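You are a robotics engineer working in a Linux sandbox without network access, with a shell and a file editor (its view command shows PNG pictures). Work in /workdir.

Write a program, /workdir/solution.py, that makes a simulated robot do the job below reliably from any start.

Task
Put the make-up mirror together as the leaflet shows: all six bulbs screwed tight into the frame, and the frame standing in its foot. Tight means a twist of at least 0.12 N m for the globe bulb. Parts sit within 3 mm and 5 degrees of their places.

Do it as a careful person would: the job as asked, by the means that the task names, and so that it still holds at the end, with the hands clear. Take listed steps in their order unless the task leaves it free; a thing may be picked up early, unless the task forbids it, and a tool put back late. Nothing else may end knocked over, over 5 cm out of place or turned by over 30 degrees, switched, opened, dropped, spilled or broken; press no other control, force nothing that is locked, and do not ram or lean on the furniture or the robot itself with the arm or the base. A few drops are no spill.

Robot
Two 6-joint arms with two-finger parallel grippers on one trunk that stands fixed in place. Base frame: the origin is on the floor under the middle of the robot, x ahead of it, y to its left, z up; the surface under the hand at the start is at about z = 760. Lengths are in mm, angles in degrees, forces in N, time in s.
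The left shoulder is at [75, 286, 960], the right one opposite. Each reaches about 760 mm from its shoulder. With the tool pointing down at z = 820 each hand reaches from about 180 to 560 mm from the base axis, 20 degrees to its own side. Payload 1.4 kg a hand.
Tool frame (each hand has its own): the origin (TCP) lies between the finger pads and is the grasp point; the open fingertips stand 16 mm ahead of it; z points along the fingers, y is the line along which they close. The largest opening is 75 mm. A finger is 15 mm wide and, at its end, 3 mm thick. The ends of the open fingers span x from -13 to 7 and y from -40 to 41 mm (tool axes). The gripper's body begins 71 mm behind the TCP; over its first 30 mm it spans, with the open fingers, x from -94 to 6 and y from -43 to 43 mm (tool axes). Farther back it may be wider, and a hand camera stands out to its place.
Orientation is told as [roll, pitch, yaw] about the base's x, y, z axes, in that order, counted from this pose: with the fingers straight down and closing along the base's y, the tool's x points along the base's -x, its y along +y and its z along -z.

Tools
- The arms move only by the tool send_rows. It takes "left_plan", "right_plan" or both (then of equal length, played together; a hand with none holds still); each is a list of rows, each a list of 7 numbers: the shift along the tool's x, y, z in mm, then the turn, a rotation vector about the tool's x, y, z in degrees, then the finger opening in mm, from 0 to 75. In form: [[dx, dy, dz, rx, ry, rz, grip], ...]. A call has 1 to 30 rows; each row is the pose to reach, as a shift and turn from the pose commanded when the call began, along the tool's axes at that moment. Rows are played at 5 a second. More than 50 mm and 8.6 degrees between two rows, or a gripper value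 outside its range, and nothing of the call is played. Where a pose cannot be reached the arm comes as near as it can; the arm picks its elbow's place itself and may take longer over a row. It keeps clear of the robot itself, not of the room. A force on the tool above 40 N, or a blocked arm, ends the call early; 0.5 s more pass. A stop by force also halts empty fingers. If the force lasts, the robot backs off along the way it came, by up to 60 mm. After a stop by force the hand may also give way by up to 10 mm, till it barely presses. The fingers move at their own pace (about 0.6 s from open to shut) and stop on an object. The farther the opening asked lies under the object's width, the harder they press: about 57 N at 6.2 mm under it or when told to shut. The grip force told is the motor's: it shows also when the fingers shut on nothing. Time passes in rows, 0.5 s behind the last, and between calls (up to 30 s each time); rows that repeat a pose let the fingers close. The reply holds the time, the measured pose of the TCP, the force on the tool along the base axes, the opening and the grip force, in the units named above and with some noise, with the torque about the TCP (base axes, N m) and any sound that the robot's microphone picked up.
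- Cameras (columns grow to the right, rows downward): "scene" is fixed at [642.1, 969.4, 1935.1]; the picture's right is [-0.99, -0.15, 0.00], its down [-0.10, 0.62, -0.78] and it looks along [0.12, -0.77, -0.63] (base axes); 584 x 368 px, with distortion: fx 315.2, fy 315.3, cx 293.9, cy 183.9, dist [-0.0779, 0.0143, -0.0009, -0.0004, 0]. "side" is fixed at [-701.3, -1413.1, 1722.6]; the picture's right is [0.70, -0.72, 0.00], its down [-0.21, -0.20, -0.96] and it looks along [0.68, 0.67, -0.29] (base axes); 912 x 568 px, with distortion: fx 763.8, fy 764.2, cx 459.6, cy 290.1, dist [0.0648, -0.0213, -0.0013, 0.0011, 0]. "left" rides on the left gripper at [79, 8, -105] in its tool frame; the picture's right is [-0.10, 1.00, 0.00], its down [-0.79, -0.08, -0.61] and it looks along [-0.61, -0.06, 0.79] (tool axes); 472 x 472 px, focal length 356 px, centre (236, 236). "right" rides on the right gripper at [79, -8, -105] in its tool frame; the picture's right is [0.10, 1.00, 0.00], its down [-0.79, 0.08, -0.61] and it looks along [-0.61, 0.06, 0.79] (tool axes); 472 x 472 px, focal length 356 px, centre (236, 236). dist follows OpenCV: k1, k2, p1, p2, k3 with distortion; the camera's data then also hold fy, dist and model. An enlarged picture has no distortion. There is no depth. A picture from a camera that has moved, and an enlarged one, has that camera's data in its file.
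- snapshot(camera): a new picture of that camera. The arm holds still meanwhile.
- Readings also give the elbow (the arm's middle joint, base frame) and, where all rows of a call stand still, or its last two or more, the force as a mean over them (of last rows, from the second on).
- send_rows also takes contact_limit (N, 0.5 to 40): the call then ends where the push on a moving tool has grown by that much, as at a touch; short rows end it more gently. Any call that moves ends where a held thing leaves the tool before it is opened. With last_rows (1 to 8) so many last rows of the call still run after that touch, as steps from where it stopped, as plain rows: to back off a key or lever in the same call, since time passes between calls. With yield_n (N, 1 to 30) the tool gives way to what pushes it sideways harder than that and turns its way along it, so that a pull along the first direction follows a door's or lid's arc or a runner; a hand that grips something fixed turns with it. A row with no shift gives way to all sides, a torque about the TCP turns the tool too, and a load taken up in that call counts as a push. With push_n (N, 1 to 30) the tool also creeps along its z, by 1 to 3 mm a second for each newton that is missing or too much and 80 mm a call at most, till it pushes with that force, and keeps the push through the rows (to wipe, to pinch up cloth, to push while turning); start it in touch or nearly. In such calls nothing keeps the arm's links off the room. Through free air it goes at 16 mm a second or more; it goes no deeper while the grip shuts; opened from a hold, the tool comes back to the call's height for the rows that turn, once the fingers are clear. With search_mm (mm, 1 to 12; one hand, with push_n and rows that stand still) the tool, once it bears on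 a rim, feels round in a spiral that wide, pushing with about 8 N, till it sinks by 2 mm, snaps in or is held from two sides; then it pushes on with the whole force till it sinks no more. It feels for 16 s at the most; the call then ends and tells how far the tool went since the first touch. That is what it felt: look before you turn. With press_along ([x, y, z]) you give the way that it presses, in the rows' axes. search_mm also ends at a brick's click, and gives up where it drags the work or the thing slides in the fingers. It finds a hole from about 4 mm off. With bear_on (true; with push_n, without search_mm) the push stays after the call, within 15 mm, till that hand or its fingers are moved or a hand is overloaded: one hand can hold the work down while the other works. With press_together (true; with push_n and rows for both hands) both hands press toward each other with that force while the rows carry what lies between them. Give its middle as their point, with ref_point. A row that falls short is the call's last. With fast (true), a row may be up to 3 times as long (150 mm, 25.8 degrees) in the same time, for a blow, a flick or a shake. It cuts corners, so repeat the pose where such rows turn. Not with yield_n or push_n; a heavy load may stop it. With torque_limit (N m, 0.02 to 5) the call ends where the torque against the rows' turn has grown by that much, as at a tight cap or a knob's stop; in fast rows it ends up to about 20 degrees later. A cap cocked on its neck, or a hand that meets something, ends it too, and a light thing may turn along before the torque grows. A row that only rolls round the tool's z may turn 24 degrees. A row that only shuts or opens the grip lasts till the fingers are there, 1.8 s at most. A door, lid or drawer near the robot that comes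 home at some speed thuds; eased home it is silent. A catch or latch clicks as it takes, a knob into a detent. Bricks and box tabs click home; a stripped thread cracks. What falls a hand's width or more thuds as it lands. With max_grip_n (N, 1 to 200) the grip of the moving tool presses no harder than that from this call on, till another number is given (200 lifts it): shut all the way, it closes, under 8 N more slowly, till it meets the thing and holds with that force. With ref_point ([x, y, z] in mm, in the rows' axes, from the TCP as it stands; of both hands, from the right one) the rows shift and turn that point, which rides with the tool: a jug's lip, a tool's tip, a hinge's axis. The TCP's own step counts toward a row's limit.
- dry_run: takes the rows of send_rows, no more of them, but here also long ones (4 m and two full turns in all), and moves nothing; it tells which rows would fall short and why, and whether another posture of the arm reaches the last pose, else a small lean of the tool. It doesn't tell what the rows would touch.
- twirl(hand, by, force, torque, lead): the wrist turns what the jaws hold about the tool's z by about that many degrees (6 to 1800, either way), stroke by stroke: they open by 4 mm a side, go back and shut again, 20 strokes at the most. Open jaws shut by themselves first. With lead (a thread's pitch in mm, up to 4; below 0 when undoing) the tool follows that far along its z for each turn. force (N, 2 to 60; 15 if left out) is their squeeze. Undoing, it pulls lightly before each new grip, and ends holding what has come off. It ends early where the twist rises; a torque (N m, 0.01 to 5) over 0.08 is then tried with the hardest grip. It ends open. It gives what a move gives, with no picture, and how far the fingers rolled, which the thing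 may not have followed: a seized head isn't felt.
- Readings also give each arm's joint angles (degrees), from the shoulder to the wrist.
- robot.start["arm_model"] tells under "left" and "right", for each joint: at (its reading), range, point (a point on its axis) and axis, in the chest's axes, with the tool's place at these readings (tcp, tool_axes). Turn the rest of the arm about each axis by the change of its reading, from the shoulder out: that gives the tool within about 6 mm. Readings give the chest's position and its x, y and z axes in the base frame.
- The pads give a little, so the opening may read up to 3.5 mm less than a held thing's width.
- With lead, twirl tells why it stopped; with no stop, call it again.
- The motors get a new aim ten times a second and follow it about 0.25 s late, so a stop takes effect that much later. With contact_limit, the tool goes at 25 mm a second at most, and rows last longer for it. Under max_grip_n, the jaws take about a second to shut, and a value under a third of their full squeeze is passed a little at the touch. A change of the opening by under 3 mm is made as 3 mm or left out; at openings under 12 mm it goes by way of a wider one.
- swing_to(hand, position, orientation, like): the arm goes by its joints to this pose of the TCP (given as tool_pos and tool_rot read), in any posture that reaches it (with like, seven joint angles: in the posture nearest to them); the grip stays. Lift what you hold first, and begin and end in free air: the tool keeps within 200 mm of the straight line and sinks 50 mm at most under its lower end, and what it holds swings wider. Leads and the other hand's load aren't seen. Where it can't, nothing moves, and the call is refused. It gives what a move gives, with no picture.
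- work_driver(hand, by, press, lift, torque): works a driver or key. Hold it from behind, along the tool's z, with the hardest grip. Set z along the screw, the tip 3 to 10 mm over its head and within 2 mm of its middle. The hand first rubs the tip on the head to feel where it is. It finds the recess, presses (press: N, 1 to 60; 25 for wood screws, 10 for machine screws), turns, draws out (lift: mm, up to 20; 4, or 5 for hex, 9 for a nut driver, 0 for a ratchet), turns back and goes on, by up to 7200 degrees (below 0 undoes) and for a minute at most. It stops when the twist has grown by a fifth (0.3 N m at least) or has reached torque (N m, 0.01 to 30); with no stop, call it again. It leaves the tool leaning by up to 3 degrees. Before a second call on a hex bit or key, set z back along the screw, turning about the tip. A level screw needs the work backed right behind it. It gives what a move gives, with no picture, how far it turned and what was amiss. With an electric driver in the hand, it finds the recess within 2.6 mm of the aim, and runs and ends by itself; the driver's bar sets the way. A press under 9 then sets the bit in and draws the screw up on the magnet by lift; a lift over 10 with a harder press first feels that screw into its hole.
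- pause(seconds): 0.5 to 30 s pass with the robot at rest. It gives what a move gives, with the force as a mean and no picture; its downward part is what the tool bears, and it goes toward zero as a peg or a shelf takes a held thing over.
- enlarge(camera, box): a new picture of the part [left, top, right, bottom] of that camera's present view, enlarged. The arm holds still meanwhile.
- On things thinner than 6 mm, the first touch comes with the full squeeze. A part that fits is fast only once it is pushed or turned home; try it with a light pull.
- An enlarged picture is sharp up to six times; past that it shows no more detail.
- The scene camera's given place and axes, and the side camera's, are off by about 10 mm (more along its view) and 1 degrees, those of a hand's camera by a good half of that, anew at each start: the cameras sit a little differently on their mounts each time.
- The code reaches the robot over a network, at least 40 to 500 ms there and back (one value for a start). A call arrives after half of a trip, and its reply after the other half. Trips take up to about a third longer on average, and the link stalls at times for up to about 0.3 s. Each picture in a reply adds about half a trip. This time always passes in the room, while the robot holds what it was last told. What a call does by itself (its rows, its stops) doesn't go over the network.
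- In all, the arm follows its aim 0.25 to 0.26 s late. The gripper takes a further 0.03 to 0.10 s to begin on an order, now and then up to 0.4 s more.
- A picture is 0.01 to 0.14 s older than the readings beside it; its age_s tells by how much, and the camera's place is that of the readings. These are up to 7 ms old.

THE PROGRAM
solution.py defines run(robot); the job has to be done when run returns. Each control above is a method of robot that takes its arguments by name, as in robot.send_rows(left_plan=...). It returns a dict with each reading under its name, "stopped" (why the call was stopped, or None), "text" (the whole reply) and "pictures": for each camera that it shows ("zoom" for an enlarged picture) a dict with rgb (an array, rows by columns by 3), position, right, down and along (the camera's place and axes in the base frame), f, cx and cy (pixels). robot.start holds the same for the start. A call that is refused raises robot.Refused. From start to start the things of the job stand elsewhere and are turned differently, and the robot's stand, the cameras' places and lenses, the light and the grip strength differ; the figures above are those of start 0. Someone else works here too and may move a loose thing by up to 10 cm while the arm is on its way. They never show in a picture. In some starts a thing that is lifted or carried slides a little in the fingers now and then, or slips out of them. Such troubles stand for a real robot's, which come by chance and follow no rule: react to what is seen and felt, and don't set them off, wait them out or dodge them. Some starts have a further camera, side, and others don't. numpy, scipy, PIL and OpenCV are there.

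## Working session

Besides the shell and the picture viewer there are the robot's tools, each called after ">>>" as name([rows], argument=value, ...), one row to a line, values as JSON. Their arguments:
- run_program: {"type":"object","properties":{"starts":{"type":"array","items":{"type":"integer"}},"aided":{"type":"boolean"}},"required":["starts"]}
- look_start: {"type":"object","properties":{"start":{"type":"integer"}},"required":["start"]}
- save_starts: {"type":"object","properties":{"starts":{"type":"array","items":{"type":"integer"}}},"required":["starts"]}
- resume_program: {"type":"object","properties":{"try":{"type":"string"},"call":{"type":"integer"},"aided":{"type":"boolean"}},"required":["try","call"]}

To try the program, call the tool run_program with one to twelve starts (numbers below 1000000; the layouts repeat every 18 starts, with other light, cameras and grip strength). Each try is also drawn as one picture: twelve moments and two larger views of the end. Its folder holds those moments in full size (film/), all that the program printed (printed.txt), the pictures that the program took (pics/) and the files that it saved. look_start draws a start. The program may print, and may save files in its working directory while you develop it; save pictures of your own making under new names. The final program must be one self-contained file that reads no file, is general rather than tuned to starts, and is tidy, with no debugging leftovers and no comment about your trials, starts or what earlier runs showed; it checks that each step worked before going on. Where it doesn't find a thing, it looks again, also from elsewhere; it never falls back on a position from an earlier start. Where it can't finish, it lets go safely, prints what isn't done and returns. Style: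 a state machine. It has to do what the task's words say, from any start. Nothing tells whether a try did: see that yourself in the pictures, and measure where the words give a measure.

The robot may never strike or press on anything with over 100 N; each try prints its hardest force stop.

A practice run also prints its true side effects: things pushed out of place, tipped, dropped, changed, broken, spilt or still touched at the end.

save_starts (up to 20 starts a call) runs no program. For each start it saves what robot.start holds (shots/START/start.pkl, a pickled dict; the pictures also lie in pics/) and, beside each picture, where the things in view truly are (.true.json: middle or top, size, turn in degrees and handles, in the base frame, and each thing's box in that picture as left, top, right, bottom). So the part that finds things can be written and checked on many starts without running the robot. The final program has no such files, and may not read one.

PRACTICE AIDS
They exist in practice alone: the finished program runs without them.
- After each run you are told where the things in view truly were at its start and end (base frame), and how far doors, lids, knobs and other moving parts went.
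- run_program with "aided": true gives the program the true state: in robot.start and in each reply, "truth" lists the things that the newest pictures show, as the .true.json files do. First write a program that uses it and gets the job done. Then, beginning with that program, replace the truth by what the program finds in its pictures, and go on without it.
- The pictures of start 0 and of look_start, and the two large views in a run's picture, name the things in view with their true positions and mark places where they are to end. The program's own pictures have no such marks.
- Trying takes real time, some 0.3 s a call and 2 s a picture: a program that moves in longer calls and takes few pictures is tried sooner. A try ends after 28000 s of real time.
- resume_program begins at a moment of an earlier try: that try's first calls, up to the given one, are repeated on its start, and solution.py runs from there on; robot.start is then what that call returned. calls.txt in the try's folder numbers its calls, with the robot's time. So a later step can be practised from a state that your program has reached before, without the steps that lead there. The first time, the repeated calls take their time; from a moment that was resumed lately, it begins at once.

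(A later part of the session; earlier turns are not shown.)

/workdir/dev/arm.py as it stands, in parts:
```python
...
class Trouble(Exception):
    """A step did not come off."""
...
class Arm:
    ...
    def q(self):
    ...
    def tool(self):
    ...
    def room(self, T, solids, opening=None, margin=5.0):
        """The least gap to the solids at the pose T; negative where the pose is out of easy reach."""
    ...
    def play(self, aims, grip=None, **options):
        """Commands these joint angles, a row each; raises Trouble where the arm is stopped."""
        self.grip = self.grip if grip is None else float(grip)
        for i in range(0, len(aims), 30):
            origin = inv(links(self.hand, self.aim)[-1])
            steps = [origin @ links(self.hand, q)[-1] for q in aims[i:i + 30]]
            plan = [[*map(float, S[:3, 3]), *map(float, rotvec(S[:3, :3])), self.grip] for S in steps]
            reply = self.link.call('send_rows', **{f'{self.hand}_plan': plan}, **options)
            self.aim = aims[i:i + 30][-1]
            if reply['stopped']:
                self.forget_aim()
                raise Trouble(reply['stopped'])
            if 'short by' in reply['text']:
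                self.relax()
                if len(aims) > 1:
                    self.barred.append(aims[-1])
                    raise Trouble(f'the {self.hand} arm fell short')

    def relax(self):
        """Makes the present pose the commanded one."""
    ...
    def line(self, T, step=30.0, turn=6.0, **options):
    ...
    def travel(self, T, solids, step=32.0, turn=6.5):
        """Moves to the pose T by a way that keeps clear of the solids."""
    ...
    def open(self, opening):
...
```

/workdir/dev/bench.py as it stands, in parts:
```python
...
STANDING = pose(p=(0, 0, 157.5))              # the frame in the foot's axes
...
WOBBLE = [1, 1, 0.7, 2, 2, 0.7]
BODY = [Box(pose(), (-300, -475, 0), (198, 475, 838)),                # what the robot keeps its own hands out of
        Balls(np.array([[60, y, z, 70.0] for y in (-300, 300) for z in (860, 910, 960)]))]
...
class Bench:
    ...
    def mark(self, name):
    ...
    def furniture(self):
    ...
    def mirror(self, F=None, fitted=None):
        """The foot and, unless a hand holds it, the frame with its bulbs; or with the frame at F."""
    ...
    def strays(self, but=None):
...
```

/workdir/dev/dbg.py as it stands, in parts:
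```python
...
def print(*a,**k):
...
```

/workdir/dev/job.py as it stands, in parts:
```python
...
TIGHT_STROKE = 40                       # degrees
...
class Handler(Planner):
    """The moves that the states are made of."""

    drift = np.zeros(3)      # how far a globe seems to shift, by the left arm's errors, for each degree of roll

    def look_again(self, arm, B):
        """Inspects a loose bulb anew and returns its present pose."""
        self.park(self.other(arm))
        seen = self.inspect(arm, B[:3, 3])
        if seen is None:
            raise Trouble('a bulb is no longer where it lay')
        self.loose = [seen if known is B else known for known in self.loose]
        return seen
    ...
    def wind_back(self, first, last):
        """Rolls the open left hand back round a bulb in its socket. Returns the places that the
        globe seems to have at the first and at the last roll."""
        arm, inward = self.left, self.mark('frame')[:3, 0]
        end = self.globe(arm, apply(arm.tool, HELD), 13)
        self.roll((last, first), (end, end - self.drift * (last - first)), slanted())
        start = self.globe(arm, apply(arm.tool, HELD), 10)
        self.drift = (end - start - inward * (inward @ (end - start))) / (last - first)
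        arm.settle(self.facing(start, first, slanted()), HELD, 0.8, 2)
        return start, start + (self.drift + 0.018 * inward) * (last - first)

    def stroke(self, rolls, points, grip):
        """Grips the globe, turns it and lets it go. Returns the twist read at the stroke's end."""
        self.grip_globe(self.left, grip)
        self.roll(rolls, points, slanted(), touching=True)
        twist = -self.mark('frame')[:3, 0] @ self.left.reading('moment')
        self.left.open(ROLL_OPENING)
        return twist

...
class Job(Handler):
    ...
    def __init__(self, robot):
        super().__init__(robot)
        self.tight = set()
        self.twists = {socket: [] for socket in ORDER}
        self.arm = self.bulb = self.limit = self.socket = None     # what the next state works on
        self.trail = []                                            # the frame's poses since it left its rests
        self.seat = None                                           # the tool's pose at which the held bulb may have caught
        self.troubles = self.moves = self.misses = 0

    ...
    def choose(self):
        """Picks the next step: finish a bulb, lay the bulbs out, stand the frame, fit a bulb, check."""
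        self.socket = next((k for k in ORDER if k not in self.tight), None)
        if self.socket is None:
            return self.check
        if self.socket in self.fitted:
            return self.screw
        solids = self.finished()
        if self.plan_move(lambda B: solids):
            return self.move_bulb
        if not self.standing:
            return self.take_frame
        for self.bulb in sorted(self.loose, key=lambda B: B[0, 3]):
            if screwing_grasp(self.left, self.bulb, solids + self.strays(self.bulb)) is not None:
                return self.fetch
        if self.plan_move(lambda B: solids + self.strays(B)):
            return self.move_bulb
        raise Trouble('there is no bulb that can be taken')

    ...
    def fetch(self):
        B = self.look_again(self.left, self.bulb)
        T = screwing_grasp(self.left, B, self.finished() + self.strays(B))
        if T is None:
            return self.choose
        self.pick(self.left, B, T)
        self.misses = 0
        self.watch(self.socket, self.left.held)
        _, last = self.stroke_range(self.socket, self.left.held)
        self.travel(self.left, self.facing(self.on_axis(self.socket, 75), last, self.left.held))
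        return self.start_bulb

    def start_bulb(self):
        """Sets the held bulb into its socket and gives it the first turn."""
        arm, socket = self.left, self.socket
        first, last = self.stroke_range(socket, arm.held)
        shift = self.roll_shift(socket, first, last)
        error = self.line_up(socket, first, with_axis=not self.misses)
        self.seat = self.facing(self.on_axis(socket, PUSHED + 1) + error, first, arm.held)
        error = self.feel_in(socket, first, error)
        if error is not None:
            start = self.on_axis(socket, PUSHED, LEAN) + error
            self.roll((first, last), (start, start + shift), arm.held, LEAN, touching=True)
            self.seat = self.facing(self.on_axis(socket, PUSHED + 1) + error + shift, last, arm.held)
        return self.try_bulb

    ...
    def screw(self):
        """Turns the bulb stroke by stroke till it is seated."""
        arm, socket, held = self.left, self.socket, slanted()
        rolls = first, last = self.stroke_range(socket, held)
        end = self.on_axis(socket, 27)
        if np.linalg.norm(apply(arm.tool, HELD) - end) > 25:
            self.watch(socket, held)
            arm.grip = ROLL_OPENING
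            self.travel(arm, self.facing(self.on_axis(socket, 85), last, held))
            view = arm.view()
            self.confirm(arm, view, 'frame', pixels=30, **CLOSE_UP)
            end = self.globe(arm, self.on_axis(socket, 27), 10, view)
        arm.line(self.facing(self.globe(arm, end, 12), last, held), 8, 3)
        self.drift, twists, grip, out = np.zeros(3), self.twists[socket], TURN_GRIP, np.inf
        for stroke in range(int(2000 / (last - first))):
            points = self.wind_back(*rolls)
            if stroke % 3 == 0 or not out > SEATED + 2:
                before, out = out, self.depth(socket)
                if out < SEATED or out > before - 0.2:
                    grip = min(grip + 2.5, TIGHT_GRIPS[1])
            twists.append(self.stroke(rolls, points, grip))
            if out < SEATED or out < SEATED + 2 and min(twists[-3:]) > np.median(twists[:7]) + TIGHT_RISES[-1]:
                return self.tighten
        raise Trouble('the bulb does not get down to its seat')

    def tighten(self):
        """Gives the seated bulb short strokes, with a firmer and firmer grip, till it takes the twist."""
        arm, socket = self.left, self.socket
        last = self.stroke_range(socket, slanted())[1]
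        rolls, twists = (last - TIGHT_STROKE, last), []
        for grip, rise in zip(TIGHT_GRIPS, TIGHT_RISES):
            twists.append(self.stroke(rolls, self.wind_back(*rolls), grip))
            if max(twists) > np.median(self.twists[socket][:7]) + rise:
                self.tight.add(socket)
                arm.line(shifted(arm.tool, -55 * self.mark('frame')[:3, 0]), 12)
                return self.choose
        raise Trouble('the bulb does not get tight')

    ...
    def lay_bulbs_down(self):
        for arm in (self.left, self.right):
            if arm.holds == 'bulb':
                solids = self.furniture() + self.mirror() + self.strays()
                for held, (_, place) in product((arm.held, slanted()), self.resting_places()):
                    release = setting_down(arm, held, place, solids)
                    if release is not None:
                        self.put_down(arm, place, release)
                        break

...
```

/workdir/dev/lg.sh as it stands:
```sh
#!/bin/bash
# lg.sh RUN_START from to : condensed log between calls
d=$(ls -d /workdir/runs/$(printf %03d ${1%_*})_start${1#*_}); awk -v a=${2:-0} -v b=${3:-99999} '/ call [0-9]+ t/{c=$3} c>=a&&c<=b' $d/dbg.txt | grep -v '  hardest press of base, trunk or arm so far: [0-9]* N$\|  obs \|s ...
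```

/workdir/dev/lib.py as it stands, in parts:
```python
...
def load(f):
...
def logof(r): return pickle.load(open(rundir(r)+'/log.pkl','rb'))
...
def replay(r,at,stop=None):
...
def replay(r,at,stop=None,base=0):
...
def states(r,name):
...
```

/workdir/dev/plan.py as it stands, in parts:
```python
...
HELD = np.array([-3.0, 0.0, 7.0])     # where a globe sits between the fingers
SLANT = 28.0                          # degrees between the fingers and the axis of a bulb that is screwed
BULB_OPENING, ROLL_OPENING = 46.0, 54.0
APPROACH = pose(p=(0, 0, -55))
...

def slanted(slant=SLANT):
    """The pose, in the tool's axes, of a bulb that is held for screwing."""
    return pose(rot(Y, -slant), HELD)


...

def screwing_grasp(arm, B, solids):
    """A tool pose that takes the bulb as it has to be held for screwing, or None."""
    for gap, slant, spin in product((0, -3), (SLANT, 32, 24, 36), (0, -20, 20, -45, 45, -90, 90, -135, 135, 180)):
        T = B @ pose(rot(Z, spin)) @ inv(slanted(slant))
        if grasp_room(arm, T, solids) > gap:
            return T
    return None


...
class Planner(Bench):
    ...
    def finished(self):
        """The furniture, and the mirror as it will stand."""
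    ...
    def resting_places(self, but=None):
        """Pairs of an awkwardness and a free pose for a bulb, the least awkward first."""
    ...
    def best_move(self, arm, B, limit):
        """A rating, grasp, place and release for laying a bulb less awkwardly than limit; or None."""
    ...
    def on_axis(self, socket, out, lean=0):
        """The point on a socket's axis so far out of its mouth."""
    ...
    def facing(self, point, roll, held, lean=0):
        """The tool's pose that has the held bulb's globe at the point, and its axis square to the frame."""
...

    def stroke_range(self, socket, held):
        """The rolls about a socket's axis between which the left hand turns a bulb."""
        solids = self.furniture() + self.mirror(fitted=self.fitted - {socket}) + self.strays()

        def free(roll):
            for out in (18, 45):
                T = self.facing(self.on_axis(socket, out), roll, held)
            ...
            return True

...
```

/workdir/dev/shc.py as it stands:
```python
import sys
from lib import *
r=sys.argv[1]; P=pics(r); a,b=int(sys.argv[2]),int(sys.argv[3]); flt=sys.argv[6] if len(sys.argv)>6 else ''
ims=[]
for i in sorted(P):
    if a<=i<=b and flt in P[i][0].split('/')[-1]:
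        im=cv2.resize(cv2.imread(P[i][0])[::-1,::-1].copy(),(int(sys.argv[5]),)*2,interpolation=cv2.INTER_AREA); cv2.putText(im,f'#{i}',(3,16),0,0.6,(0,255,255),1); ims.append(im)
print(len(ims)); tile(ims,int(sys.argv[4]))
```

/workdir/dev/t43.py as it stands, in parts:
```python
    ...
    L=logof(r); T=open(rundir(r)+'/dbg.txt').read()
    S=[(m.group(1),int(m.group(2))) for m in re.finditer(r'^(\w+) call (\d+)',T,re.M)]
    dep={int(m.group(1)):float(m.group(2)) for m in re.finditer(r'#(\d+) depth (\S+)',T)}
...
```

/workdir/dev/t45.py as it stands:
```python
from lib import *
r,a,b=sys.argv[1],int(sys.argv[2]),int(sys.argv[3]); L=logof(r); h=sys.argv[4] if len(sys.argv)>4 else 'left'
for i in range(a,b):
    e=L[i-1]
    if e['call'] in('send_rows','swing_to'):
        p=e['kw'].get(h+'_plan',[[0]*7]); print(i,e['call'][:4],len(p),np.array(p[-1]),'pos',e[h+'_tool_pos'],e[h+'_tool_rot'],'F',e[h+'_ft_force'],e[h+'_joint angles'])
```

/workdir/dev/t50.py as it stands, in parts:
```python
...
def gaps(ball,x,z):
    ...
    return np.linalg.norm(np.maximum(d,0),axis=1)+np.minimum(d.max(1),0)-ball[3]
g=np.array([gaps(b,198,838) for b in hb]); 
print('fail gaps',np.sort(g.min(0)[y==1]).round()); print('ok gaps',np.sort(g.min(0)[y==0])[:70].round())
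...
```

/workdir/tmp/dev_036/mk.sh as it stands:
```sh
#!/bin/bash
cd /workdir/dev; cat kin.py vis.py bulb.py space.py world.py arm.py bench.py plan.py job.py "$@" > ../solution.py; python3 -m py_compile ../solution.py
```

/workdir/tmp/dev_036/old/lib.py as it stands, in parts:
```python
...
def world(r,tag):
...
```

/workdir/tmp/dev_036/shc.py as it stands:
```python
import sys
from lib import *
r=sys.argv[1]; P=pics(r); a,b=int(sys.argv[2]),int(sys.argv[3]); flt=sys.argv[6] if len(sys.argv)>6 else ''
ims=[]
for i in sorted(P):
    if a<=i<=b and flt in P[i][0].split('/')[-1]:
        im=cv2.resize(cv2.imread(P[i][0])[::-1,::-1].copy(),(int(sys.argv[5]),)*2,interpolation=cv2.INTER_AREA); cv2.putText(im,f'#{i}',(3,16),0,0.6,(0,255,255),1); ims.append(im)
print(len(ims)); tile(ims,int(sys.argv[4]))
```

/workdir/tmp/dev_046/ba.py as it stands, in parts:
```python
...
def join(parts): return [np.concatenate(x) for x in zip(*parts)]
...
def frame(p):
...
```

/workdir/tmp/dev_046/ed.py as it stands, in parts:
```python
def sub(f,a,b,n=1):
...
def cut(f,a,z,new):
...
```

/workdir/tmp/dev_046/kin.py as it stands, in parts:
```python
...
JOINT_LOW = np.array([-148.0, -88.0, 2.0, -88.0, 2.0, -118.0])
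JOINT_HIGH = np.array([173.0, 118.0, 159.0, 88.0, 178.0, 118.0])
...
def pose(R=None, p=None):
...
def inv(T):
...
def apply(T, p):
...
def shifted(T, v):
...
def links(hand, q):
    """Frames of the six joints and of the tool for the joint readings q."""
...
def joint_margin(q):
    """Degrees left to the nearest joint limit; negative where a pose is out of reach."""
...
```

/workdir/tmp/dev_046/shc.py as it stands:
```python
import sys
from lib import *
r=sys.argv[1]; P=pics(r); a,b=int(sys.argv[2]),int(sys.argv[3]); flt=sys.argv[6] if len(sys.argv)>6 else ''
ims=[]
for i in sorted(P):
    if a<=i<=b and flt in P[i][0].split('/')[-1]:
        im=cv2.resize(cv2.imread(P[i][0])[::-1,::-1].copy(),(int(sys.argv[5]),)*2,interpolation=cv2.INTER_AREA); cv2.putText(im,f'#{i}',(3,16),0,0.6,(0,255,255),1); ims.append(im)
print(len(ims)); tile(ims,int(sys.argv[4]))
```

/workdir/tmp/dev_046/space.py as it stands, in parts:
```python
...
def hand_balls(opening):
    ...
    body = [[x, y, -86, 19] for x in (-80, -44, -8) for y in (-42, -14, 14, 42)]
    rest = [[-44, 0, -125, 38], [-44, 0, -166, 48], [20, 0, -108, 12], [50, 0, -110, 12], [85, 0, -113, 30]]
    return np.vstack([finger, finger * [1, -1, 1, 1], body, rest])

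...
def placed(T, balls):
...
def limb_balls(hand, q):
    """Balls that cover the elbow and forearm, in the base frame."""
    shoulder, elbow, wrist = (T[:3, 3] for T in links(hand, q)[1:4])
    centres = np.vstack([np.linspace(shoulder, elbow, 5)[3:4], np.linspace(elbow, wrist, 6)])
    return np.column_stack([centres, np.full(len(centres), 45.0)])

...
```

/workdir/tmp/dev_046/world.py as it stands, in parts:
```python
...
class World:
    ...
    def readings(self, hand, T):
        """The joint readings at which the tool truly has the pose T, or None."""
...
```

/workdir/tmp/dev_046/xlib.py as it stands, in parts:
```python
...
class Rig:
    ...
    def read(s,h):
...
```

```bash
cd /workdir/dev; cp -r /workdir/dev /workdir/tmp/dev_051; python3 - <<'E'
exec(open('ed.py').read())
print(open('ed.py').read())
sub('space.py','''    rest = [[-44, 0, -125, 38], [-44, 0, -166, 48], [20, 0, -108, 12], [50, 0, -110, 12], [85, 0, -113, 30]]
    return np.vstack([finger, finger * [1, -1, 1, 1], body, rest])''','''    wrist = [[-44, 0, -125, 38], [-44, 0, -166, 48], [20, 0, -108, 12], [50, 0, -110, 12]]
    camera = [[86 + 0.79 * up, y, -114 + 0.61 * up, 16] for up in (-15, 0, 15) for y in (-21, -7, 7, 21)]
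    return np.vstack([finger, finger * [1, -1, 1, 1], body, wrist, camera])''')
sub('space.py','''    """Balls that cover the elbow and forearm, in the base frame."""
    shoulder, elbow, wrist = (T[:3, 3] for T in links(hand, q)[1:4])
    centres = np.vstack([np.linspace(shoulder, elbow, 5)[3:4], np.linspace(elbow, wrist, 6)])
''','''    """Balls that cover the elbow, the forearm and the motor that stands out of the wrist, in the base frame."""
    shoulder, elbow, wrist = links(hand, q)[1:4]
    centres = np.vstack([0.25 * shoulder[:3, 3] + 0.75 * elbow[:3, 3], np.linspace(elbow[:3, 3], wrist[:3, 3], 6),
                         apply(wrist, [(72, 0, 68), (50, 0, 66)])])
''')
E
sed -i 's/^g=np.array(\[gaps(b,198,838)/g=np.array([gaps(b,192,834)/' t50.py; python3 t50.py | head -6;  python3 t50.py | tail -22
```

```text
def sub(f,a,b,n=1):
    s=open(f).read(); assert s.count(a)>=1,(f,a); open(f,'w').write(s.replace(a,b) if n==0 else s.replace(a,b,n))
def cut(f,a,z,new):
    s=open(f).read(); i=s.index(a); j=s.index(z,i) if z else len(s); open(f,'w').write(s[:i]+new+s[j:])

fail gaps [-45. -32. -31. -30. -29. -28. -28. -27. -27. -26. -25. -25. -24. -24. -24. -22. -22. -22. -22. -21. -21. -21. -21. -21. -20. -20. -20. -19. -19. -19. -18. -18. -18. -18. -18. -18. -17. -16. -15.
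 -15. -15. -14. -13. -13. -12. -12. -12. -11. -11. -10.  -9.  -9.  -8.  -8.  -8.  -7.  -7.  -7.  -5.  -5.  -4.  -4.  -3.  -1.   9.  16.  37.  42.  58.  61.  62.  72.  90.  92.  93.  96.  99.  99.
 109. 109. 110. 120. 131. 143.]
ok gaps [-37. -34. -29. -26. -24. -20. -20. -18. -18. -17. -17. -17. -16. -16. -16. -16. -16. -16. -16. -16. -16. -15. -15. -15. -15. -14. -14. -13. -13. -13. -12. -12. -12. -11. -11. -10. -10. -10.  -9.
  -9.  -8.  -7.  -7.  -6.  -5.  -5.  -5.  -3.  -3.  -2.  -2.  -2.  -2.  -2.  -1.  -1.  -1.  -1.  -0.   0.   0.   0.   0.   0.   0.   1.   1.   1.   1.   1.]
right [  97.85  -21.   -104.85   16.  ] 143.0 [ 100. -337.  993.] [ 238. -295. 1010.] [ 0.74  0.31 -0.59]
left [  6. -31. -11.   2.] -5.0 [186. 228. 831.] [219. 222. 826.] [ 0.13 -0.33 -0.93]
right [  97.85  -21.   -104.85   16.  ] -7.0 [ 179. -371.  843.] [ 299. -289.  843.] [ 0.64  0.34 -0.68]
left [ -2.4 -35.8 -14.4   2. ] -7.0 [187.  26. 826.] [220.  42. 815.] [ 0.23 -0.26 -0.94]
left [  5.33 -27.67   7.67   2.  ] -7.0 [187.   5. 827.] [201.  23. 845.] [ 0.64 -0.16 -0.75]
left [  97.85   21.   -104.85   16.  ] -8.0 [136. 124. 842.] [281. 124. 842.] [ 0.72  0.1  -0.68]
left [  97.85  -21.   -104.85   16.  ] -8.0 [ 70.  15. 842.] [212.  21. 817.] [ 0.59  0.16 -0.79]
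left [-15.82 -23.     8.09   2.  ] -8.0 [186. 244. 827.] [212. 250. 837.] [-0.03  0.34 -0.94]
left [ -2.4 -35.8 -14.4   2. ] -9.0 [185. 239. 827.] [224. 241. 825.] [ 0.32  0.06 -0.95]
left [  6.   -37.   -23.25   2.  ] -9.0 [185. 321. 827.] [223. 338. 812.] [ 0.3  -0.12 -0.95]
left [  6.    49.   -47.75   2.  ] -10.0 [184. 432. 818.] [240. 463. 794.] [ 0.4   0.11 -0.91]
right [  97.85   21.   -104.85   16.  ] -11.0 [ 162. -169.  839.] [ 298. -168.  790.] [ 0.45 -0.03 -0.89]
left [  97.85   21.   -104.85   16.  ] -11.0 [110. 164. 839.] [252. 178. 864.] [ 0.82  0.13 -0.55]
left [  5. -26.  17.   2.] -12.0 [182. 228. 824.] [199. 233. 851.] [ 0.4  -0.35 -0.85]
left [  6. -31. -11.   2.] -12.0 [182. 456. 824.] [193. 487. 817.] [ 0.54 -0.03 -0.84]
left [  97.85  -21.   -104.85   16.  ] -12.0 [160. 204. 838.] [193.  67. 867.] [ 0.1  -0.85 -0.52]
left [  6. -31. -11.   2.] -13.0 [181. 273. 820.] [198. 297. 804.] [ 0.19 -0.31 -0.93]
left [  5. -26.  17.   2.] -13.0 [181.  39. 817.] [206.  48. 833.] [ 0.08 -0.43 -0.9 ]
left [  5. -26.  17.   2.] -14.0 [180. 120. 820.] [206. 118. 837.] [ 0.01  0.18 -0.98]
left [ 5.67 29.33 -1.67  2.  ] -15.0 [179. 176. 813.] [209. 176. 809.] [-0.1   0.2  -0.98]
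left [  97.85   21.   -104.85   16.  ] -15.0 [ 74. 112. 835.] [212.  89. 873.] [ 0.87 -0.13 -0.48]
left [  97.85  -21.   -104.85   16.  ] -15.0 [169.   3. 835.] [261. 110. 801.] [ 0.33  0.44 -0.84]
left [ -2.4 -35.8 -14.4   2. ] -16.0 [178. 322. 813.] [209. 346. 810.] [ 0.26  0.16 -0.95]
```

>>> save_starts(starts=[53,71,10,28,46,64,1007,20017,500003])

```text
shots/53: start.pkl, pics/000_scene.true.json, pics/000_right.true.json, pics/000_left.true.json, pics/000_side.true.json
shots/71: start.pkl, pics/000_scene.true.json, pics/000_right.true.json, pics/000_left.true.json, pics/000_side.true.json
shots/10: start.pkl, pics/000_scene.true.json, pics/000_right.true.json, pics/000_left.true.json, pics/000_side.true.json
shots/28: start.pkl, pics/000_scene.true.json, pics/000_right.true.json, pics/000_left.true.json, pics/000_side.true.json
shots/46: start.pkl, pics/000_scene.true.json, pics/000_right.true.json, pics/000_left.true.json, pics/000_side.true.json
shots/64: start.pkl, pics/000_scene.true.json, pics/000_right.true.json, pics/000_left.true.json, pics/000_side.true.json
shots/1007: start.pkl, pics/000_scene.true.json, pics/000_right.true.json, pics/000_left.true.json, pics/000_side.true.json
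shots/20017: start.pkl, pics/000_scene.true.json, pics/000_right.true.json, pics/000_left.true.json, pics/000_side.true.json
shots/500003: start.pkl, pics/000_scene.true.json, pics/000_right.true.json, pics/000_left.true.json, pics/000_side.true.json
```

```bash
cd /workdir/dev; sed -i 's/for y in (-21, -7, 7, 21)\]/for y in (-15, 0, 15)]/' space.py; python3 t50.py | head -3; sed -i 's/(198, 475, 838)/(192, 475, 834)/' bench.py; python3 - <<'E'
import json,glob
for s in [53, 71, 10, 28, 46, 64, 1007, 20017, 500003]:
    o={}
    for f in glob.glob(f'/workdir/shots/{s}/**/*.true.json',recursive=True):
        d=json.load(open(f)); d=d if isinstance(d,list) else d.get('things',d)
        for t in d:
            if 'foot' in t['name'] or 'board' in t['name'] or 'frame' in t['name']: o[t['name'][-5:]]=(t.get('centre') or t.get('middle'),t.get('yaw'))
    print(s,s%18,o)
E
cat > t47.py <<'E'
from lib import *
j=replay('51_35',263); j.loose=[]; j.world.x[:]=0
for bx,by in ((365,130),(365,80),(365,30),(365,-20),(365,-120),(415,30),(415,-70),(565,-120)):
  j.world.nominal.update(tray=pose(p=(bx,by+230,769)),foot=pose(p=(bx+60,by,769)),frame=pose(p=(bx+60,by,769))@STANDING)
  print(bx,by)
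  for socket in (1,0,2):
    s=''
    for slant in (28,36):
      held=slanted(slant); solids=j.furniture()+j.mirror()
      for roll in range(-85,61,5):
        c='.'
        for out in (18,40):
            T=j.facing(j.on_axis(socket,out),roll,held); q=j.world.readings('left',T)
            if q is None: c='U'
            elif joint_margin(q)<=4: c=str(np.argmin(np.minimum(q-JOINT_LOW,JOINT_HIGH-q))+1) if q[2]>30 else 'E'
            elif q[4]>156: c='w'
            elif q[2]<36: c='e'
            else:
                g=j.left.gaps(q,solids,ROLL_OPENING)
                if g.min()<2: c='BSTbrltfFGC'[g.argmin()]
        s+=c
      s+='  '
    print('  ',socket,s)
E
python3 t47.py
```

```text
fail gaps [-44. -31. -30. -29. -28. -28. -27. -27. -25. -24. -24. -24. -23. -23. -22. -22. -22. -21. -21. -21. -21. -20. -20. -20. -20. -20. -19. -18. -18. -18. -18. -18. -18. -17. -17. -17. -17. -16. -15.
 -14. -14. -14. -13. -13. -12. -12. -12. -10. -10. -10.  -9.  -9.  -8.  -8.  -8.  -7.  -7.  -7.  -5.  -4.  -4.  -3.  -3.  -1.   9.  16.  38.  42.  58.  61.  63.  72.  90.  92.  93.  96. 100. 100.
 110. 111. 111. 120. 131. 144.]
53 17 {'frame': ([365.0, -158.0, 818.0], 180.0), 'board': ([365.0, 80.0, 782.0], -90.0), ' foot': ([425.0, 80.0, 785.0], -90.0)}
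71 17 {'frame': ([365.0, -158.0, 818.0], 180.0), 'board': ([365.0, 80.0, 782.0], -90.0), ' foot': ([425.0, 80.0, 785.0], -90.0)}
10 10 {'frame': ([565.0, -258.0, 818.0], -180.0)}
28 10 {'frame': ([565.0, -258.0, 818.0], 180.0)}
46 10 {'frame': ([565.0, -258.0, 818.0], 180.0)}
64 10 {'frame': ([565.0, -258.0, 818.0], -180.0)}
1007 17 {'frame': ([365.0, -158.0, 818.0], 180.0), 'board': ([365.0, 80.0, 782.0], -90.0), ' foot': ([425.0, 80.0, 785.0], -90.0)}
20017 1 {'frame': ([465.0, -208.0, 818.0], 180.0)}
500003 17 {'frame': ([365.0, -158.0, 818.0], 180.0), 'board': ([365.0, 80.0, 782.0], -90.0), ' foot': ([425.0, 80.0, 785.0], -90.0)}
365 130
   1 444443333333.............wwwww  44443333333................www  
   0 4444443333333333333333333...ww  4444333333333333333.........ww  
   2 433333333333333333..........ww  4333333333333...............ww  
365 80
   1 44444333.................wwwww  4444333....................www  
   0 4444443333333333333........www  4444333333333333...........www  
   2 433333333333333............www  43333333333................www  
365 30
   1 4444....................wwwwww  4444.......................w44  
   0 444444333333333...........wwww  4444333333333..............www  
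   2 433333333333..............wwww  4333333333.................www  
365 -20
   1 444.....................wwwwEU  444......................eUUUU  
   0 44444333333..............wwwww  4444333333.................www  
   2 433333333................wwwww  4333333....................www  
365 -120
   1 B...................eUUUUUUUUU  B..................EUUUUUUUUUU  
   0 4444....................wwwwww  444........................w4U  
   2 4.......................wwwww4  4.........................44UU  
415 30
   1 444......................wwwww  444........................wwE  
   0 44444333333................www  44443333...................www  
   2 43333333...................www  433333.....................www  
415 -70
   1 .......................eEUUUUU  .....................EUUUUUUUU  
   0 4444.....................wwwww  444........................www  
   2 4........................wwwww  4..........................www  
565 -120
   1 .............EeUUUUUUUUUUUUUUU  ...........eUEUUUUUUUUUUUUUUUU  
   0 .........................eEUwE  .....................EeUUUUUUU  
   2 .......................eEUeEUU  ...................eUEUUUUUUUU  
```

```bash
cd /workdir/runs; for d in 050_* 051_*; do echo -n "$d: "; grep -h ' watch \|^start_bulb\|^recover' $d/dbg.txt | awk '/watch/{printf " [%s %s%s]",$3,$(NF-1),$NF; next} /recover/{printf "R"; next} {printf "s"}'; echo; done; for d in 050_* 051_*; do echo "$d: "; grep -h ' stroke \|^tighten\|^fetch' $d/dbg.txt | awk '/^fetch/{printf "\n   "; next} /^tighten/{printf "|"; next} {printf " %s:%s",$(NF-2),$NF}'; echo; done | grep -v '^ *$' | head -90
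```

```text
050_start26: R [1 (-70,15)]s [3 (-75,10)]s [5 (-80,5)]s [0 (-55,30)]s [2 (-70,15)]s [4 (-70,15)]s
050_start27:  [1 (-70,15)]s [3 (-70,15)]s [5 (-70,15)]s [0 (-65,20)]s [2 (-70,15)]s [4 (-70,15)]s
050_start28:  [1 (-70,15)]s [3 (-75,10)]s [5 (-85,0)]sR [5 (-85,-5)] [0 (-70,15)]sssR [0 (-70,15)]s [2 (-70,15)]s [4 (-70,15)]s
050_start29:  [1 (-65,20)]s [3 (-70,15)]s [5 (-70,15)]s [0 (-15,40)]s [2 (-30,40)]s [4 (-55,30)]s
050_start30:  [1 (-70,15)]ssR [1 (-70,15)]s [3 (-70,15)]ss [5 (-70,15)]s [0 (-50,35)]s [2 (-55,30)]s [4 (-70,15)]s
050_start31:  [1 (-70,15)]s [3 (-70,15)]s [5 (-70,15)]s [0 (-65,20)]s [2 (-70,15)]s [4 (-70,15)]s
051_start32:  [1 (-70,15)]s [3 (-70,15)]s [5 (-70,15)]s [0 (-65,20)]s [2 (-70,15)]s [4 (-70,15)]s
051_start33:  [1 (-70,15)]s [3 (-70,15)]s [5 (-70,15)]s [0 (-70,15)]sRRRRRRRRRRRRRRRR
051_start34:  [1 (-70,15)]s [3 (-70,15)]s [5 (-75,10)]s [0 (-65,20)]s [2 (-70,15)]s [4 (-70,15)]s
051_start35: RRRRRRRR
051_start38:  [1 (-70,15)]s [3 (-70,15)]s [5 (-70,15)]s [0 (-65,20)]s [2 (-70,15)]s [4 (-70,15)]s
051_start42:  [1 (-70,15)]s [3 (-70,15)]s [5 (-70,15)]s [0 (-60,25)]sR [2 (-70,15)]s [4 (-70,15)]s
050_start26: 
050_start27: 
050_start28: 
050_start29: 
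050_start30: 
050_start31: 
051_start32: 
    8.5:0.08| 11:0.14 13:0.06 15:0.17 16:0.14 17:0.18 18:0.20
    8.5:0.15| 11:0.09 13:0.17 15:0.21
    8.5:0.14| 11:0.11 13:0.10 15:0.15 16:0.27
    8.5:0.08| 11:0.26
    8.5:0.10| 11:0.26
    8.5:0.24| 11:0.26
051_start33: 
    8.5:0.09| 11:0.03 13:0.14 15:0.16 16:0.17 17:0.25
    8.5:0.27| 11:0.20 13:0.22
    8.5:0.22| 11:0.09 13:0.20 15:0.08 16:0.37
    8.5:0.20| 11:0.07 13:0.22
051_start34: 
    8.5:0.20| 11:0.14 13:0.18 15:0.20 16:0.30
    8.5:0.13| 11:0.23
    8.5:-0.02| 11:0.18 13:0.23
    8.5:0.21| 11:0.33
    8.5:0.15| 11:0.16 13:0.27
    8.5:0.15| 11:0.33
051_start35: 
051_start38: 
    8.5:0.12| 11:0.17 13:0.20 15:0.28
    8.5:0.12| 11:0.10 13:0.24
    8.5:0.07| 11:0.05 13:0.17 15:0.16 16:0.25
    8.5:0.06| 11:0.15 13:0.08 15:0.15 16:0.15 17:0.21
    8.5:0.17| 11:0.16 13:0.24
    8.5:0.15| 11:0.24
051_start42: 
    8.5:0.13| 11:0.20 13:0.23
    8.5:0.10| 11:0.12 13:-0.02 15:0.17 16:0.09 17:0.17 18:0.19
    8.5:0.20| 11:0.16 13:0.17 15:0.19 16:0.19 17:0.15
    8.5:-0.03| 11:0.07 13:0.21 15:0.19
    8.5:0.11| 11:0.19 13:0.26
    8.5:0.12| 11:0.20 13:0.24
```

```bash
cd /workdir/dev; for r in 51_33 51_42; do echo == $r; ./lg.sh $r 0 9999 150 | grep -v 'stroke\|depth\|^[0-9. na]*$' | grep -n -B7 -A12 -m1 'no longer'; ./lg.sh $r 0 9999 150 | grep ' put \| scan'; done
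```

```text
== 51_33
102-  #838 bulb [-29.79  -1.34  -0.49] tip [-0.32  0.02] slant 25.8 side -0.1
103-try_bulb call 839 t 1823.9 cpu 188
104-  #842 stays True [29.64 -0.07  0.52] frame came 0.1
105-screw call 846 t 1834.5 cpu 189
106-tighten call 948 t 2041.9 cpu 196
107-  # 965 send_rows  left hand out of reach, approached as far as the arm can: row 1 (row 1: the arm can't take that pose from this posture; short by 0.
108-fetch call 968 t 2078.8 cpu 197
109:fetch: a bulb is no longer where it lay
110-recover call 971 t 2088.2 cpu 198
111-recover: send_rows was refused: 75.1 is not a number from 0 to 75
112-recover call 973 t 2091.4 cpu 198
113-recover: send_rows was refused: 75.1 is not a number from 0 to 75
114-recover call 975 t 2094.1 cpu 198
115-recover: send_rows was refused: 75.1 is not a number from 0 to 75
116-recover call 977 t 2096.8 cpu 198
117-recover: send_rows was refused: 75.1 is not a number from 0 to 75
118-recover call 979 t 2099.5 cpu 198
119-recover: send_rows was refused: 75.1 is not a number from 0 to 75
120-recover call 981 t 2102.1 cpu 198
121-recover: send_rows was refused: 75.1 is not a number from 0 to 75
  #48 scan (-81,231,16 -101/1) (-32,166,40 -92/-83) (-102,361,17 -1/-1) (-93,-4,17 104/-19) (-94,100,16 146/-19) (-20,-32,14 142/-3)
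  #75 put (34,231,33 50/-16) tilt 14
  #101 put (-35,230,33 -85/-16) tilt 41
  #128 put (-35,295,33 -55/-16) tilt 4
  #155 put (35,165,33 -10/-16) tilt 14
  #183 put (35,295,33 -40/-16) tilt 3
  #210 put (35,295,33 -10/-16) tilt 12
== 51_42
104-  #866 bulb [-29.28  -0.09  -0.23] tip [-0.09 -0.06] slant 25.3 side 0.1
105-try_bulb call 867 t 1845.4 cpu 205
106-  #870 stays True [30.27 -0.51  0.71] frame came -2.2
107-screw call 874 t 1855.7 cpu 206
108-tighten call 978 t 2065.2 cpu 212
109-  # 986 send_rows  left hand out of reach, approached as far as the arm can: row 1 (row 1: the arm can't take that pose from this posture; short by 0.
110-fetch call 1007 t 2118.1 cpu 214
111:fetch: a bulb is no longer where it lay
112-recover call 1010 t 2127.7 cpu 215
113-survey call 1014 t 2133.1 cpu 215
114-  #1021 standing [ 0.03 -2.33  0.4  -6.79  0.67  0.62]
115-  #1039 scan (36,165,32 -90/-15) (102,155,15 -21/1)
116-move_bulb call 1039 t 2188.4 cpu 228
117-  #1043 left again (102,155,15 -21/1) (101,156,16 -21/3)
118-  #1051 picked [ 2.32 -0.63  8.85] meant [-2.  0. 11.] open 32.1 z [ 0.48 -0.13 -0.87] axis [-0.88 -0.11  0.46]
119-  #1064 left again (-35,230,33 -10/-16) (-41,230,36 -6/-15)
120-  #1064 put (-35,230,33 -10/-16) tilt 11
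121-fetch call 1064 t 2247.0 cpu 238
122-  #1068 left again (-41,230,36 -6/-15) (-41,229,35 -6/-14)
123-  #1078 picked [ 3.44 -0.15 -0.32] meant [-3. -0.  7.] open 32.1 z [ 0.74 -0.08 -0.66] axis [-0.47 -0.    0.88]
  #48 scan (-84,272,17 116/0) (-74,368,16 84/0) (-124,184,17 -178/-39) (29,110,16 22/0) (-41,-9,15 -136/3) (-87,115,17 71/-18)
  #75 put (-35,230,33 50/-16) tilt 4
  #102 put (35,295,33 -10/-16) tilt 6
  #127 put (35,230,33 -10/-16) tilt 2
  #154 put (-35,295,33 -10/-16) tilt 1
  #181 put (-35,165,33 35/-16) tilt 7
  #207 put (35,165,33 -85/-16) tilt 2
  #1039 scan (36,165,32 -90/-15) (102,155,15 -21/1)
  #1064 put (-35,230,33 -10/-16) tilt 11
```

```bash
cd /workdir/dev; python3 shc.py 51_33 965 975 3 472 left; grep -h 'out of reach' ../runs/05[01]_*/dbg.txt | cut -c1-330 | head -12; python3 t45.py 51_33 960 969 | cut -c1-200
```

```text
1
  # 493 send_rows  left hand out of reach, approached as far as the arm can: row 1 (row 1: the arm can't take that pose from this posture; short by 0.0 mm and 4.0 degrees) | stops so far: 1, the hardest at 40 N
  # 656 send_rows  left hand out of reach, approached as far as the arm can: row 1 (row 1: the arm can't take that pose from this posture; short by 0.0 mm and 4.0 degrees) | stops so far: 1, the hardest at 40 N
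  # 678 send_rows  left hand out of reach, approached as far as the arm can: row 1 (row 1: the arm can't take that pose from this posture; short by 0.0 mm and 5.0 degrees) | stops so far: 1, the hardest at 40 N
  # 836 send_rows  left hand out of reach, approached as far as the arm can: row 1 (row 1: the arm can't take that pose from this posture; short by 0.0 mm and 4.0 degrees) | stops so far: 1, the hardest at 40 N
  # 847 send_rows  left hand out of reach, approached as far as the arm can: row 1 (row 1: the arm can't take that pose from this posture; short by 0.0 mm and 5.0 degrees) | stops so far: 1, the hardest at 40 N
  # 1171 send_rows  left hand out of reach, approached as far as the arm can: row 1 (row 1: the arm can't take that pose from this posture; short by 0.0 mm and 3.0 degrees) | stops so far: 1, the hardest at 40 N
  # 1183 send_rows  left hand out of reach, approached as far as the arm can: row 1 (row 1: the arm can't take that pose from this posture; short by 0.0 mm and 4.0 degrees) | stops so far: 1, the hardest at 40 N
  # 1328 send_rows  left hand out of reach, approached as far as the arm can: row 1 (row 1: the arm can't take that pose from this posture; short by 0.0 mm and 3.0 degrees) | stops so far: 1, the hardest at 40 N
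  # 1340 send_rows  left hand out of reach, approached as far as the arm can: row 1 (row 1: the arm can't take that pose from this posture; short by 0.0 mm and 5.0 degrees) | stops so far: 1, the hardest at 40 N
  # 1352 send_rows  left hand out of reach, approached as far as the arm can: row 1 (row 1: the arm can't take that pose from this posture; short by 0.0 mm and 5.0 degrees) | stops so far: 1, the hardest at 40 N
  # 653 send_rows  left hand out of reach, approached as far as the arm can: row 1 (row 1: the arm can't take that pose from this posture; short by 0.0 mm and 4.0 degrees)
  # 856 send_rows  left hand out of reach, approached as far as the arm can: row 1 (row 1: the arm can't take that pose from this posture; short by 0.0 mm and 4.0 degrees)
961 send 5 [-2.78 -1.32  0.73  0.43 -0.43 -0.35 54.  ] pos [521.8, 46.2, 858.5] [-41.0, -57.8, 35.6] F [0.7, -0.7, -1.3] [32.8, 32.1, 0.0, 120.3, -37.0, 110.6, 31.9]
962 send 5 [-1.18 -0.59  0.42  0.08 -0.02 -0.08 54.  ] pos [522.0, 46.4, 858.7] [-41.0, -57.8, 35.6] F [0.4, -1.5, -2.1] [32.7, 32.0, 0.0, 120.3, -37.0, 110.6, 31.9]
963 send 1 [0. 0. 0. 0. 0. 0. 0.] pos [523.1, 46.0, 860.4] [-42.3, -57.7, 36.5] F [1.0, -1.5, -0.4] [32.6, 32.0, 0.0, 120.4, -37.5, 110.0, 32.1]
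964 send 10 [  8.58  -1.     2.94 -19.05   1.01  36.29   0.  ] pos [523.9, 39.8, 863.7] [34.6, -60.5, -29.5] F [-4.3, 4.5, 0.3] [41.5, 38.5, 0.0, 103.2, -17.0, 134.7, 8.3]
965 send 1 [ 0.  0.  0.  0.  0.  0. 54.] pos [524.3, 40.2, 864.0] [34.2, -60.7, -29.0] F [-0.2, 1.3, -0.3] [41.4, 38.5, 0.0, 103.2, -17.0, 134.7, 8.5]
966 swin 1 [0 0 0 0 0 0 0] pos [524.8, 40.7, 864.1] [34.1, -60.8, -28.9] F [-0.6, 0.3, -0.1] [41.4, 38.4, 0.0, 103.2, -17.0, 134.7, 8.5]
967 swin 1 [0 0 0 0 0 0 0] pos [525.0, 41.0, 864.1] [34.2, -60.8, -28.9] F [-0.3, -0.6, -1.7] [41.3, 38.4, 0.0, 103.2, -17.0, 134.7, 8.5]
968 send 8 [ 22.7    0.46 -51.39   0.03  -0.32  -0.54  54.  ] pos [470.7, 41.1, 857.1] [34.2, -59.9, -29.5] F [3.3, -3.6, -0.6] [46.2, 32.7, 0.0, 114.0, -18.2, 138.2, 12.6]
```

View /workdir/tmp/a.png

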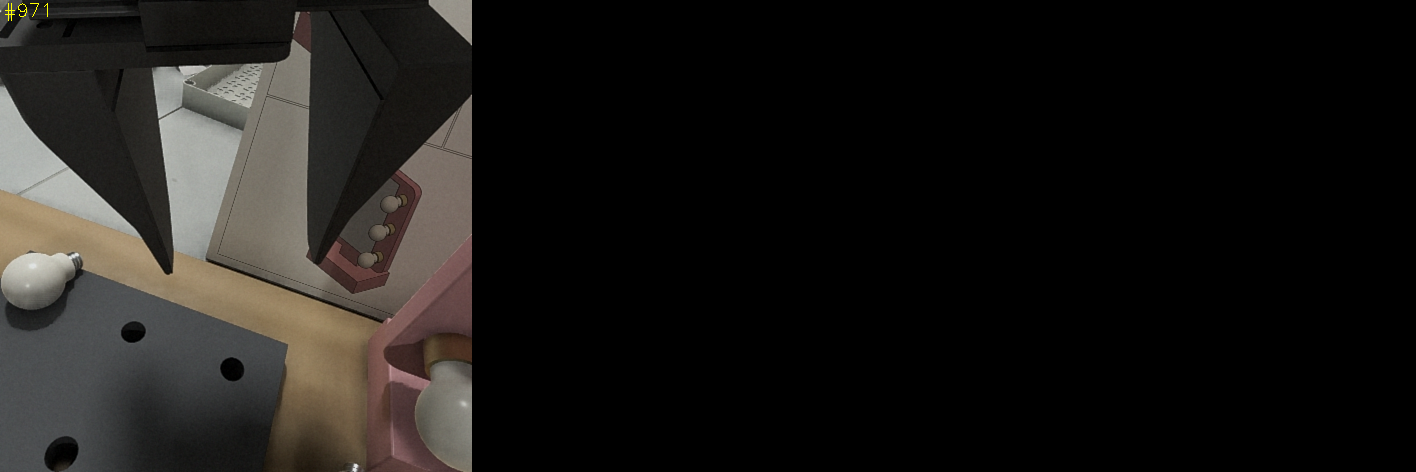

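```bash
cd /workdir/dev; python3 - <<'E'
exec(open('ed.py').read())
sub('arm.py',"self.grip = self.grip if grip is None else float(grip)","self.grip = self.grip if grip is None else min(float(grip), 75.0)")
sub('arm.py',"""            if 'short by' in reply['text']:
                self.relax()
                if len(aims) > 1:
                    self.barred.append(aims[-1])
                    raise Trouble(f'the {self.hand} arm fell short')
""","""            for sign in ('leant on', 'short by'):
                if sign in reply['text']:
                    self.relax()
                    if len(aims) > 1:
                        self.barred.append(aims[-1])
                        raise Trouble(f'the {self.hand} arm did not get through freely')
""")
sub('plan.py',"""SLANT = 28.0                          # degrees between the fingers and the axis of a bulb that is screwed
""","""SLANTS = (28, 32, 24, 36)             # degrees between the fingers and the axis of a bulb that is screwed
""")
sub('plan.py',"def slanted(slant=SLANT):","def slanted(slant):")
sub('plan.py','''def screwing_grasp(arm, B, solids):
    """A tool pose that takes the bulb as it has to be held for screwing, or None."""
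    for gap, slant, spin in product((0, -3), (SLANT, 32, 24, 36), (0''','''def screwing_grasp(arm, B, solids, best=SLANTS[0]):
    """A tool pose that takes the bulb for screwing, at about the best slant; or None."""
    slants = sorted(SLANTS, key=lambda slant: abs(slant - best))
    for gap, slant, spin in product((0, -3), slants, (0''')
cut('plan.py',"    def stroke_range(self",None,'''    def standoff(self, socket, out, roll, held):
        """The tool's pose so far before a socket, or higher where the robot's body is in the way."""
        T = self.facing(self.on_axis(socket, out), roll, held)
        return T if self.left.room(T, BODY, margin=0) > 5 else shifted(T, 45 * Z)

    def free_rolls(self, socket, held):
        """The rolls about a socket's axis between which the left hand can turn a bulb."""
        solids = self.furniture() + self.mirror(fitted=self.fitted - {socket}) + self.strays()

        def free(roll):
            for out in (18, 42):
                T = self.facing(self.on_axis(socket, out), roll, held)
                q = self.world.readings('left', T)
                if self.left.room(T, solids, ROLL_OPENING, 4) < 1 or q[4] > 156 or q[2] < 36:
                    return False
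            return True

        rolls = {roll for roll in range(-85, 61, 5) if free(roll)}
        for span in range(85, 0, -5):
            starts = [roll for roll in rolls if rolls >= set(range(roll, roll + span + 1, 5))]
            if starts:
                start = min(starts, key=lambda roll: abs(roll + 70))
                return start, start + span
        return 0, 0

    def stroke_range(self, socket, held):
        first, last = self.free_rolls(socket, held)
        if last - first < 20:
            raise Trouble('the left hand has no room to turn the bulb')
        return first, last

    def best_slant(self, socket):
        """The usual slant, or a steeper one where that gives a cramped arm a longer stroke."""
        return max((SLANTS[0], max(SLANTS)), key=lambda slant: min(np.ptp(self.free_rolls(socket, slanted(slant))), 55))
''')
sub('job.py',"""    drift = np.zeros(3)      # how far a globe seems to shift, by the left arm's errors, for each degree of roll
""","""    hold = slanted(SLANTS[0])   # the pose, in the left tool's axes, of the bulb that is screwed
    drift = np.zeros(3)         # how far its globe seems to shift, by that arm's errors, for each degree of roll
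""")
sub('job.py',"(end, end - self.drift * (last - first)), slanted())","(end, end - self.drift * (last - first)), self.hold)")
sub('job.py',"self.facing(start, first, slanted())","self.facing(start, first, self.hold)")
sub('job.py',"self.roll(rolls, points, slanted(), touching=True)","self.roll(rolls, points, self.hold, touching=True)")
sub('job.py',"T = screwing_grasp(self.left, B, self.finished() + self.strays(B))","T = screwing_grasp(self.left, B, self.finished() + self.strays(B), self.best_slant(self.socket))")
sub('job.py',"self.travel(self.left, self.facing(self.on_axis(self.socket, 75), last, self.left.held))","self.travel(self.left, self.standoff(self.socket, 75, last, self.left.held))")
sub('job.py',"""        arm, socket, held = self.left, self.socket, slanted()
        rolls = first, last = self.stroke_range(socket, held)
""","""        arm, socket = self.left, self.socket
        self.hold = held = slanted(self.best_slant(socket))
        self.rolls = first, last = self.stroke_range(socket, held)
""")
sub('job.py',"self.travel(arm, self.facing(self.on_axis(socket, 85), last, held))","self.travel(arm, self.standoff(socket, 85, last, held))")
sub('job.py',"points = self.wind_back(*rolls)\n            if stroke","points = self.wind_back(first, last)\n            if stroke")
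sub('job.py',"twists.append(self.stroke(rolls, points, grip))\n            if out","twists.append(self.stroke(self.rolls, points, grip))\n            if out")
sub('job.py',"""        arm, socket = self.left, self.socket
        last = self.stroke_range(socket, slanted())[1]
        rolls, twists = (last - TIGHT_STROKE, last), []
""","""        socket, (first, last) = self.socket, self.rolls
        rolls, twists = (max(first, last - TIGHT_STROKE), last), []
""")
sub('job.py',"arm.line(shifted(arm.tool, -55 * self.mark('frame')[:3, 0]), 12)","self.left.line(self.standoff(socket, 80, last, self.hold), 12)")
sub('job.py',"product((arm.held, slanted()), self.resting_places())","product((arm.held, slanted(SLANTS[0])), self.resting_places())")
sub('job.py',"self.arm = self.bulb = self.limit = self.socket = None     # what the next state works on","self.arm = self.bulb = self.limit = self.socket = self.rolls = None   # what the next state works on")
E
grep -n 'slanted()\|SLANT\b' *.py | grep -v '^[te][0-9]' ; cat > t51.py <<'E'
from lib import *
import re
for d in sorted(glob.glob('/workdir/runs/05[01]_start*')):
    r=d.split('/')[-1].replace('start',''); L=logof(r); out=[]
    S=[(m[0],int(m[1])) for m in re.findall(r'^(\w+) call (\d+)',open(d+'/dbg.txt').read(),re.M)]
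    low=(99,)
    for (name,at),(_,nxt) in zip(S,S[1:]):
        if at==0: continue
        j=replay(r,at)
        if name=='fetch': out.append('f' if screwing_grasp(j.left,j.bulb,j.finished()+j.strays(j.bulb)) is not None else 'F!')
        if name=='move_bulb': out.append('m' if j.best_move(j.arm,j.bulb,j.limit) else 'M!')
        if name in('take_frame',): continue
        sol=j.furniture()[2:]+j.mirror()
        for i in range(at,nxt):
            j.link.now.update(L[i])
            for a in (j.left,j.right):
                b=placed(a.tool@inv(links(a.hand,a.q)[-1]),limb_balls(a.hand,a.q)[-2:]); g=[s.gap(b) for s in sol]
                low=min(low,(round(min(g)),name,i+1,a.hand,int(np.argmin(g))))
    print(r,' '.join(out),low,flush=True)
E
time python3 t51.py
```

```text
050_26 m m m m m m m f f f f f f (2, 'move_bulb', 128, 'left', 3)
050_27 m m m m m f f f f f f m f (-4, 'move_bulb', 119, 'left', 3)
050_28 m m m m m m f f f m f f f f (11, 'survey', 1176, 'left', 6)
050_29 m m m m m m f f f m f f f f (-28, 'move_bulb', 169, 'left', 3)
050_30 m m m m m m f m f f f f f f (-2, 'move_bulb', 186, 'left', 3)
050_31 m m m m m m m m f f f f m f f f (22, 'fetch', 1059, 'left', 6)
051_32 m m m m m f f f f f f (24, 'fetch', 977, 'left', 6)
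051_33 m m m m m m f f f F! f (-16, 'fetch', 809, 'left', 8)
051_34 m m m m m m f f f f f f (4, 'move_bulb', 96, 'left', 3)
051_35 m m m m m m f m f m f f m f f f f (-48, 'move_bulb', 119, 'left', 3)
051_38 m m m m f f f f f f (14, 'move_bulb', 138, 'left', 3)
051_42 m m m m m m f f f f f m f f (10, 'move_bulb', 120, 'left', 3)
real	5m36.675s
user	5m35.571s
sys	0m0.782s
```

```bash
cd /workdir/dev; python3 - <<'E'
from lib import *
for r,at,i in (('51_35',100,119),('50_29',None,169),('51_33',None,809)):
    at=at or max(s for n in('move_bulb','fetch') for s in states(r,n) if s<i)
    j=replay(r,at); j.link.now.update(logof(r)[i-1]); a=j.left
    b=placed(a.tool@inv(links(a.hand,a.q)[-1]),limb_balls(a.hand,a.q)[-2:])
    print(r,apply(inv(j.board),b[:,:3]),apply(inv(j.board),a.tool[:3,3]),a.tool[:3,2],a.q, apply(inv(j.mark('frame')),b[:,:3]))
print([t for t in json.load(open('/workdir/shots/53/pics/000_scene.true.json')) if 'leaf' in t['name']] if isinstance(json.load(open('/workdir/shots/53/pics/000_scene.true.json')),list) else [t for t in json.load(open('/workdir/shots/53/pics/000_scene.true.json'))['things'] if 'leaf' in t['name']])
E
./mk.sh dbg.py dbg2.py
```

```text
51_35 [[186.63 157.55 172.98]
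 [190.64 157.85 194.7 ]] [ 33.85 165.41  41.02] [-0.27 -0.02 -0.96] [ 8.97 47.9  81.09 65.02 89.12  7.54] [[-139.02  179.16 -412.59]
 [-160.8   182.85 -412.86]]
50_29 [[180.54 217.31 218.14]
 [184.07 216.99 239.94]] [ 45.87 286.65  87.24] [-0.22  0.2  -0.96] [  5.55  53.21  60.28  78.23 100.01 -29.31] [[-180.97  180.14 -474.98]
 [-202.79  183.56 -474.42]]
51_33 [[  1.92  86.94 237.11]
 [ -4.55  90.46 257.94]] [  6.33 188.93  75.07] [ 0.49  0.57 -0.66] [ 27.79  42.08  84.09  39.02 137.08  71.65] [[-52.31  79.72  82.09]
 [-58.17  83.03 103.13]]
[{'name': 'mirror kit leaflet', 'centre': [593.0, 80.0, 893.0], 'size': [420.0, 193.0, 265.0], 'yaw': -90.0, 'tilt': 0, 'foot_top_z': [760.0, 1025.0], 'box': [300, 187, 379, 316]}]
```

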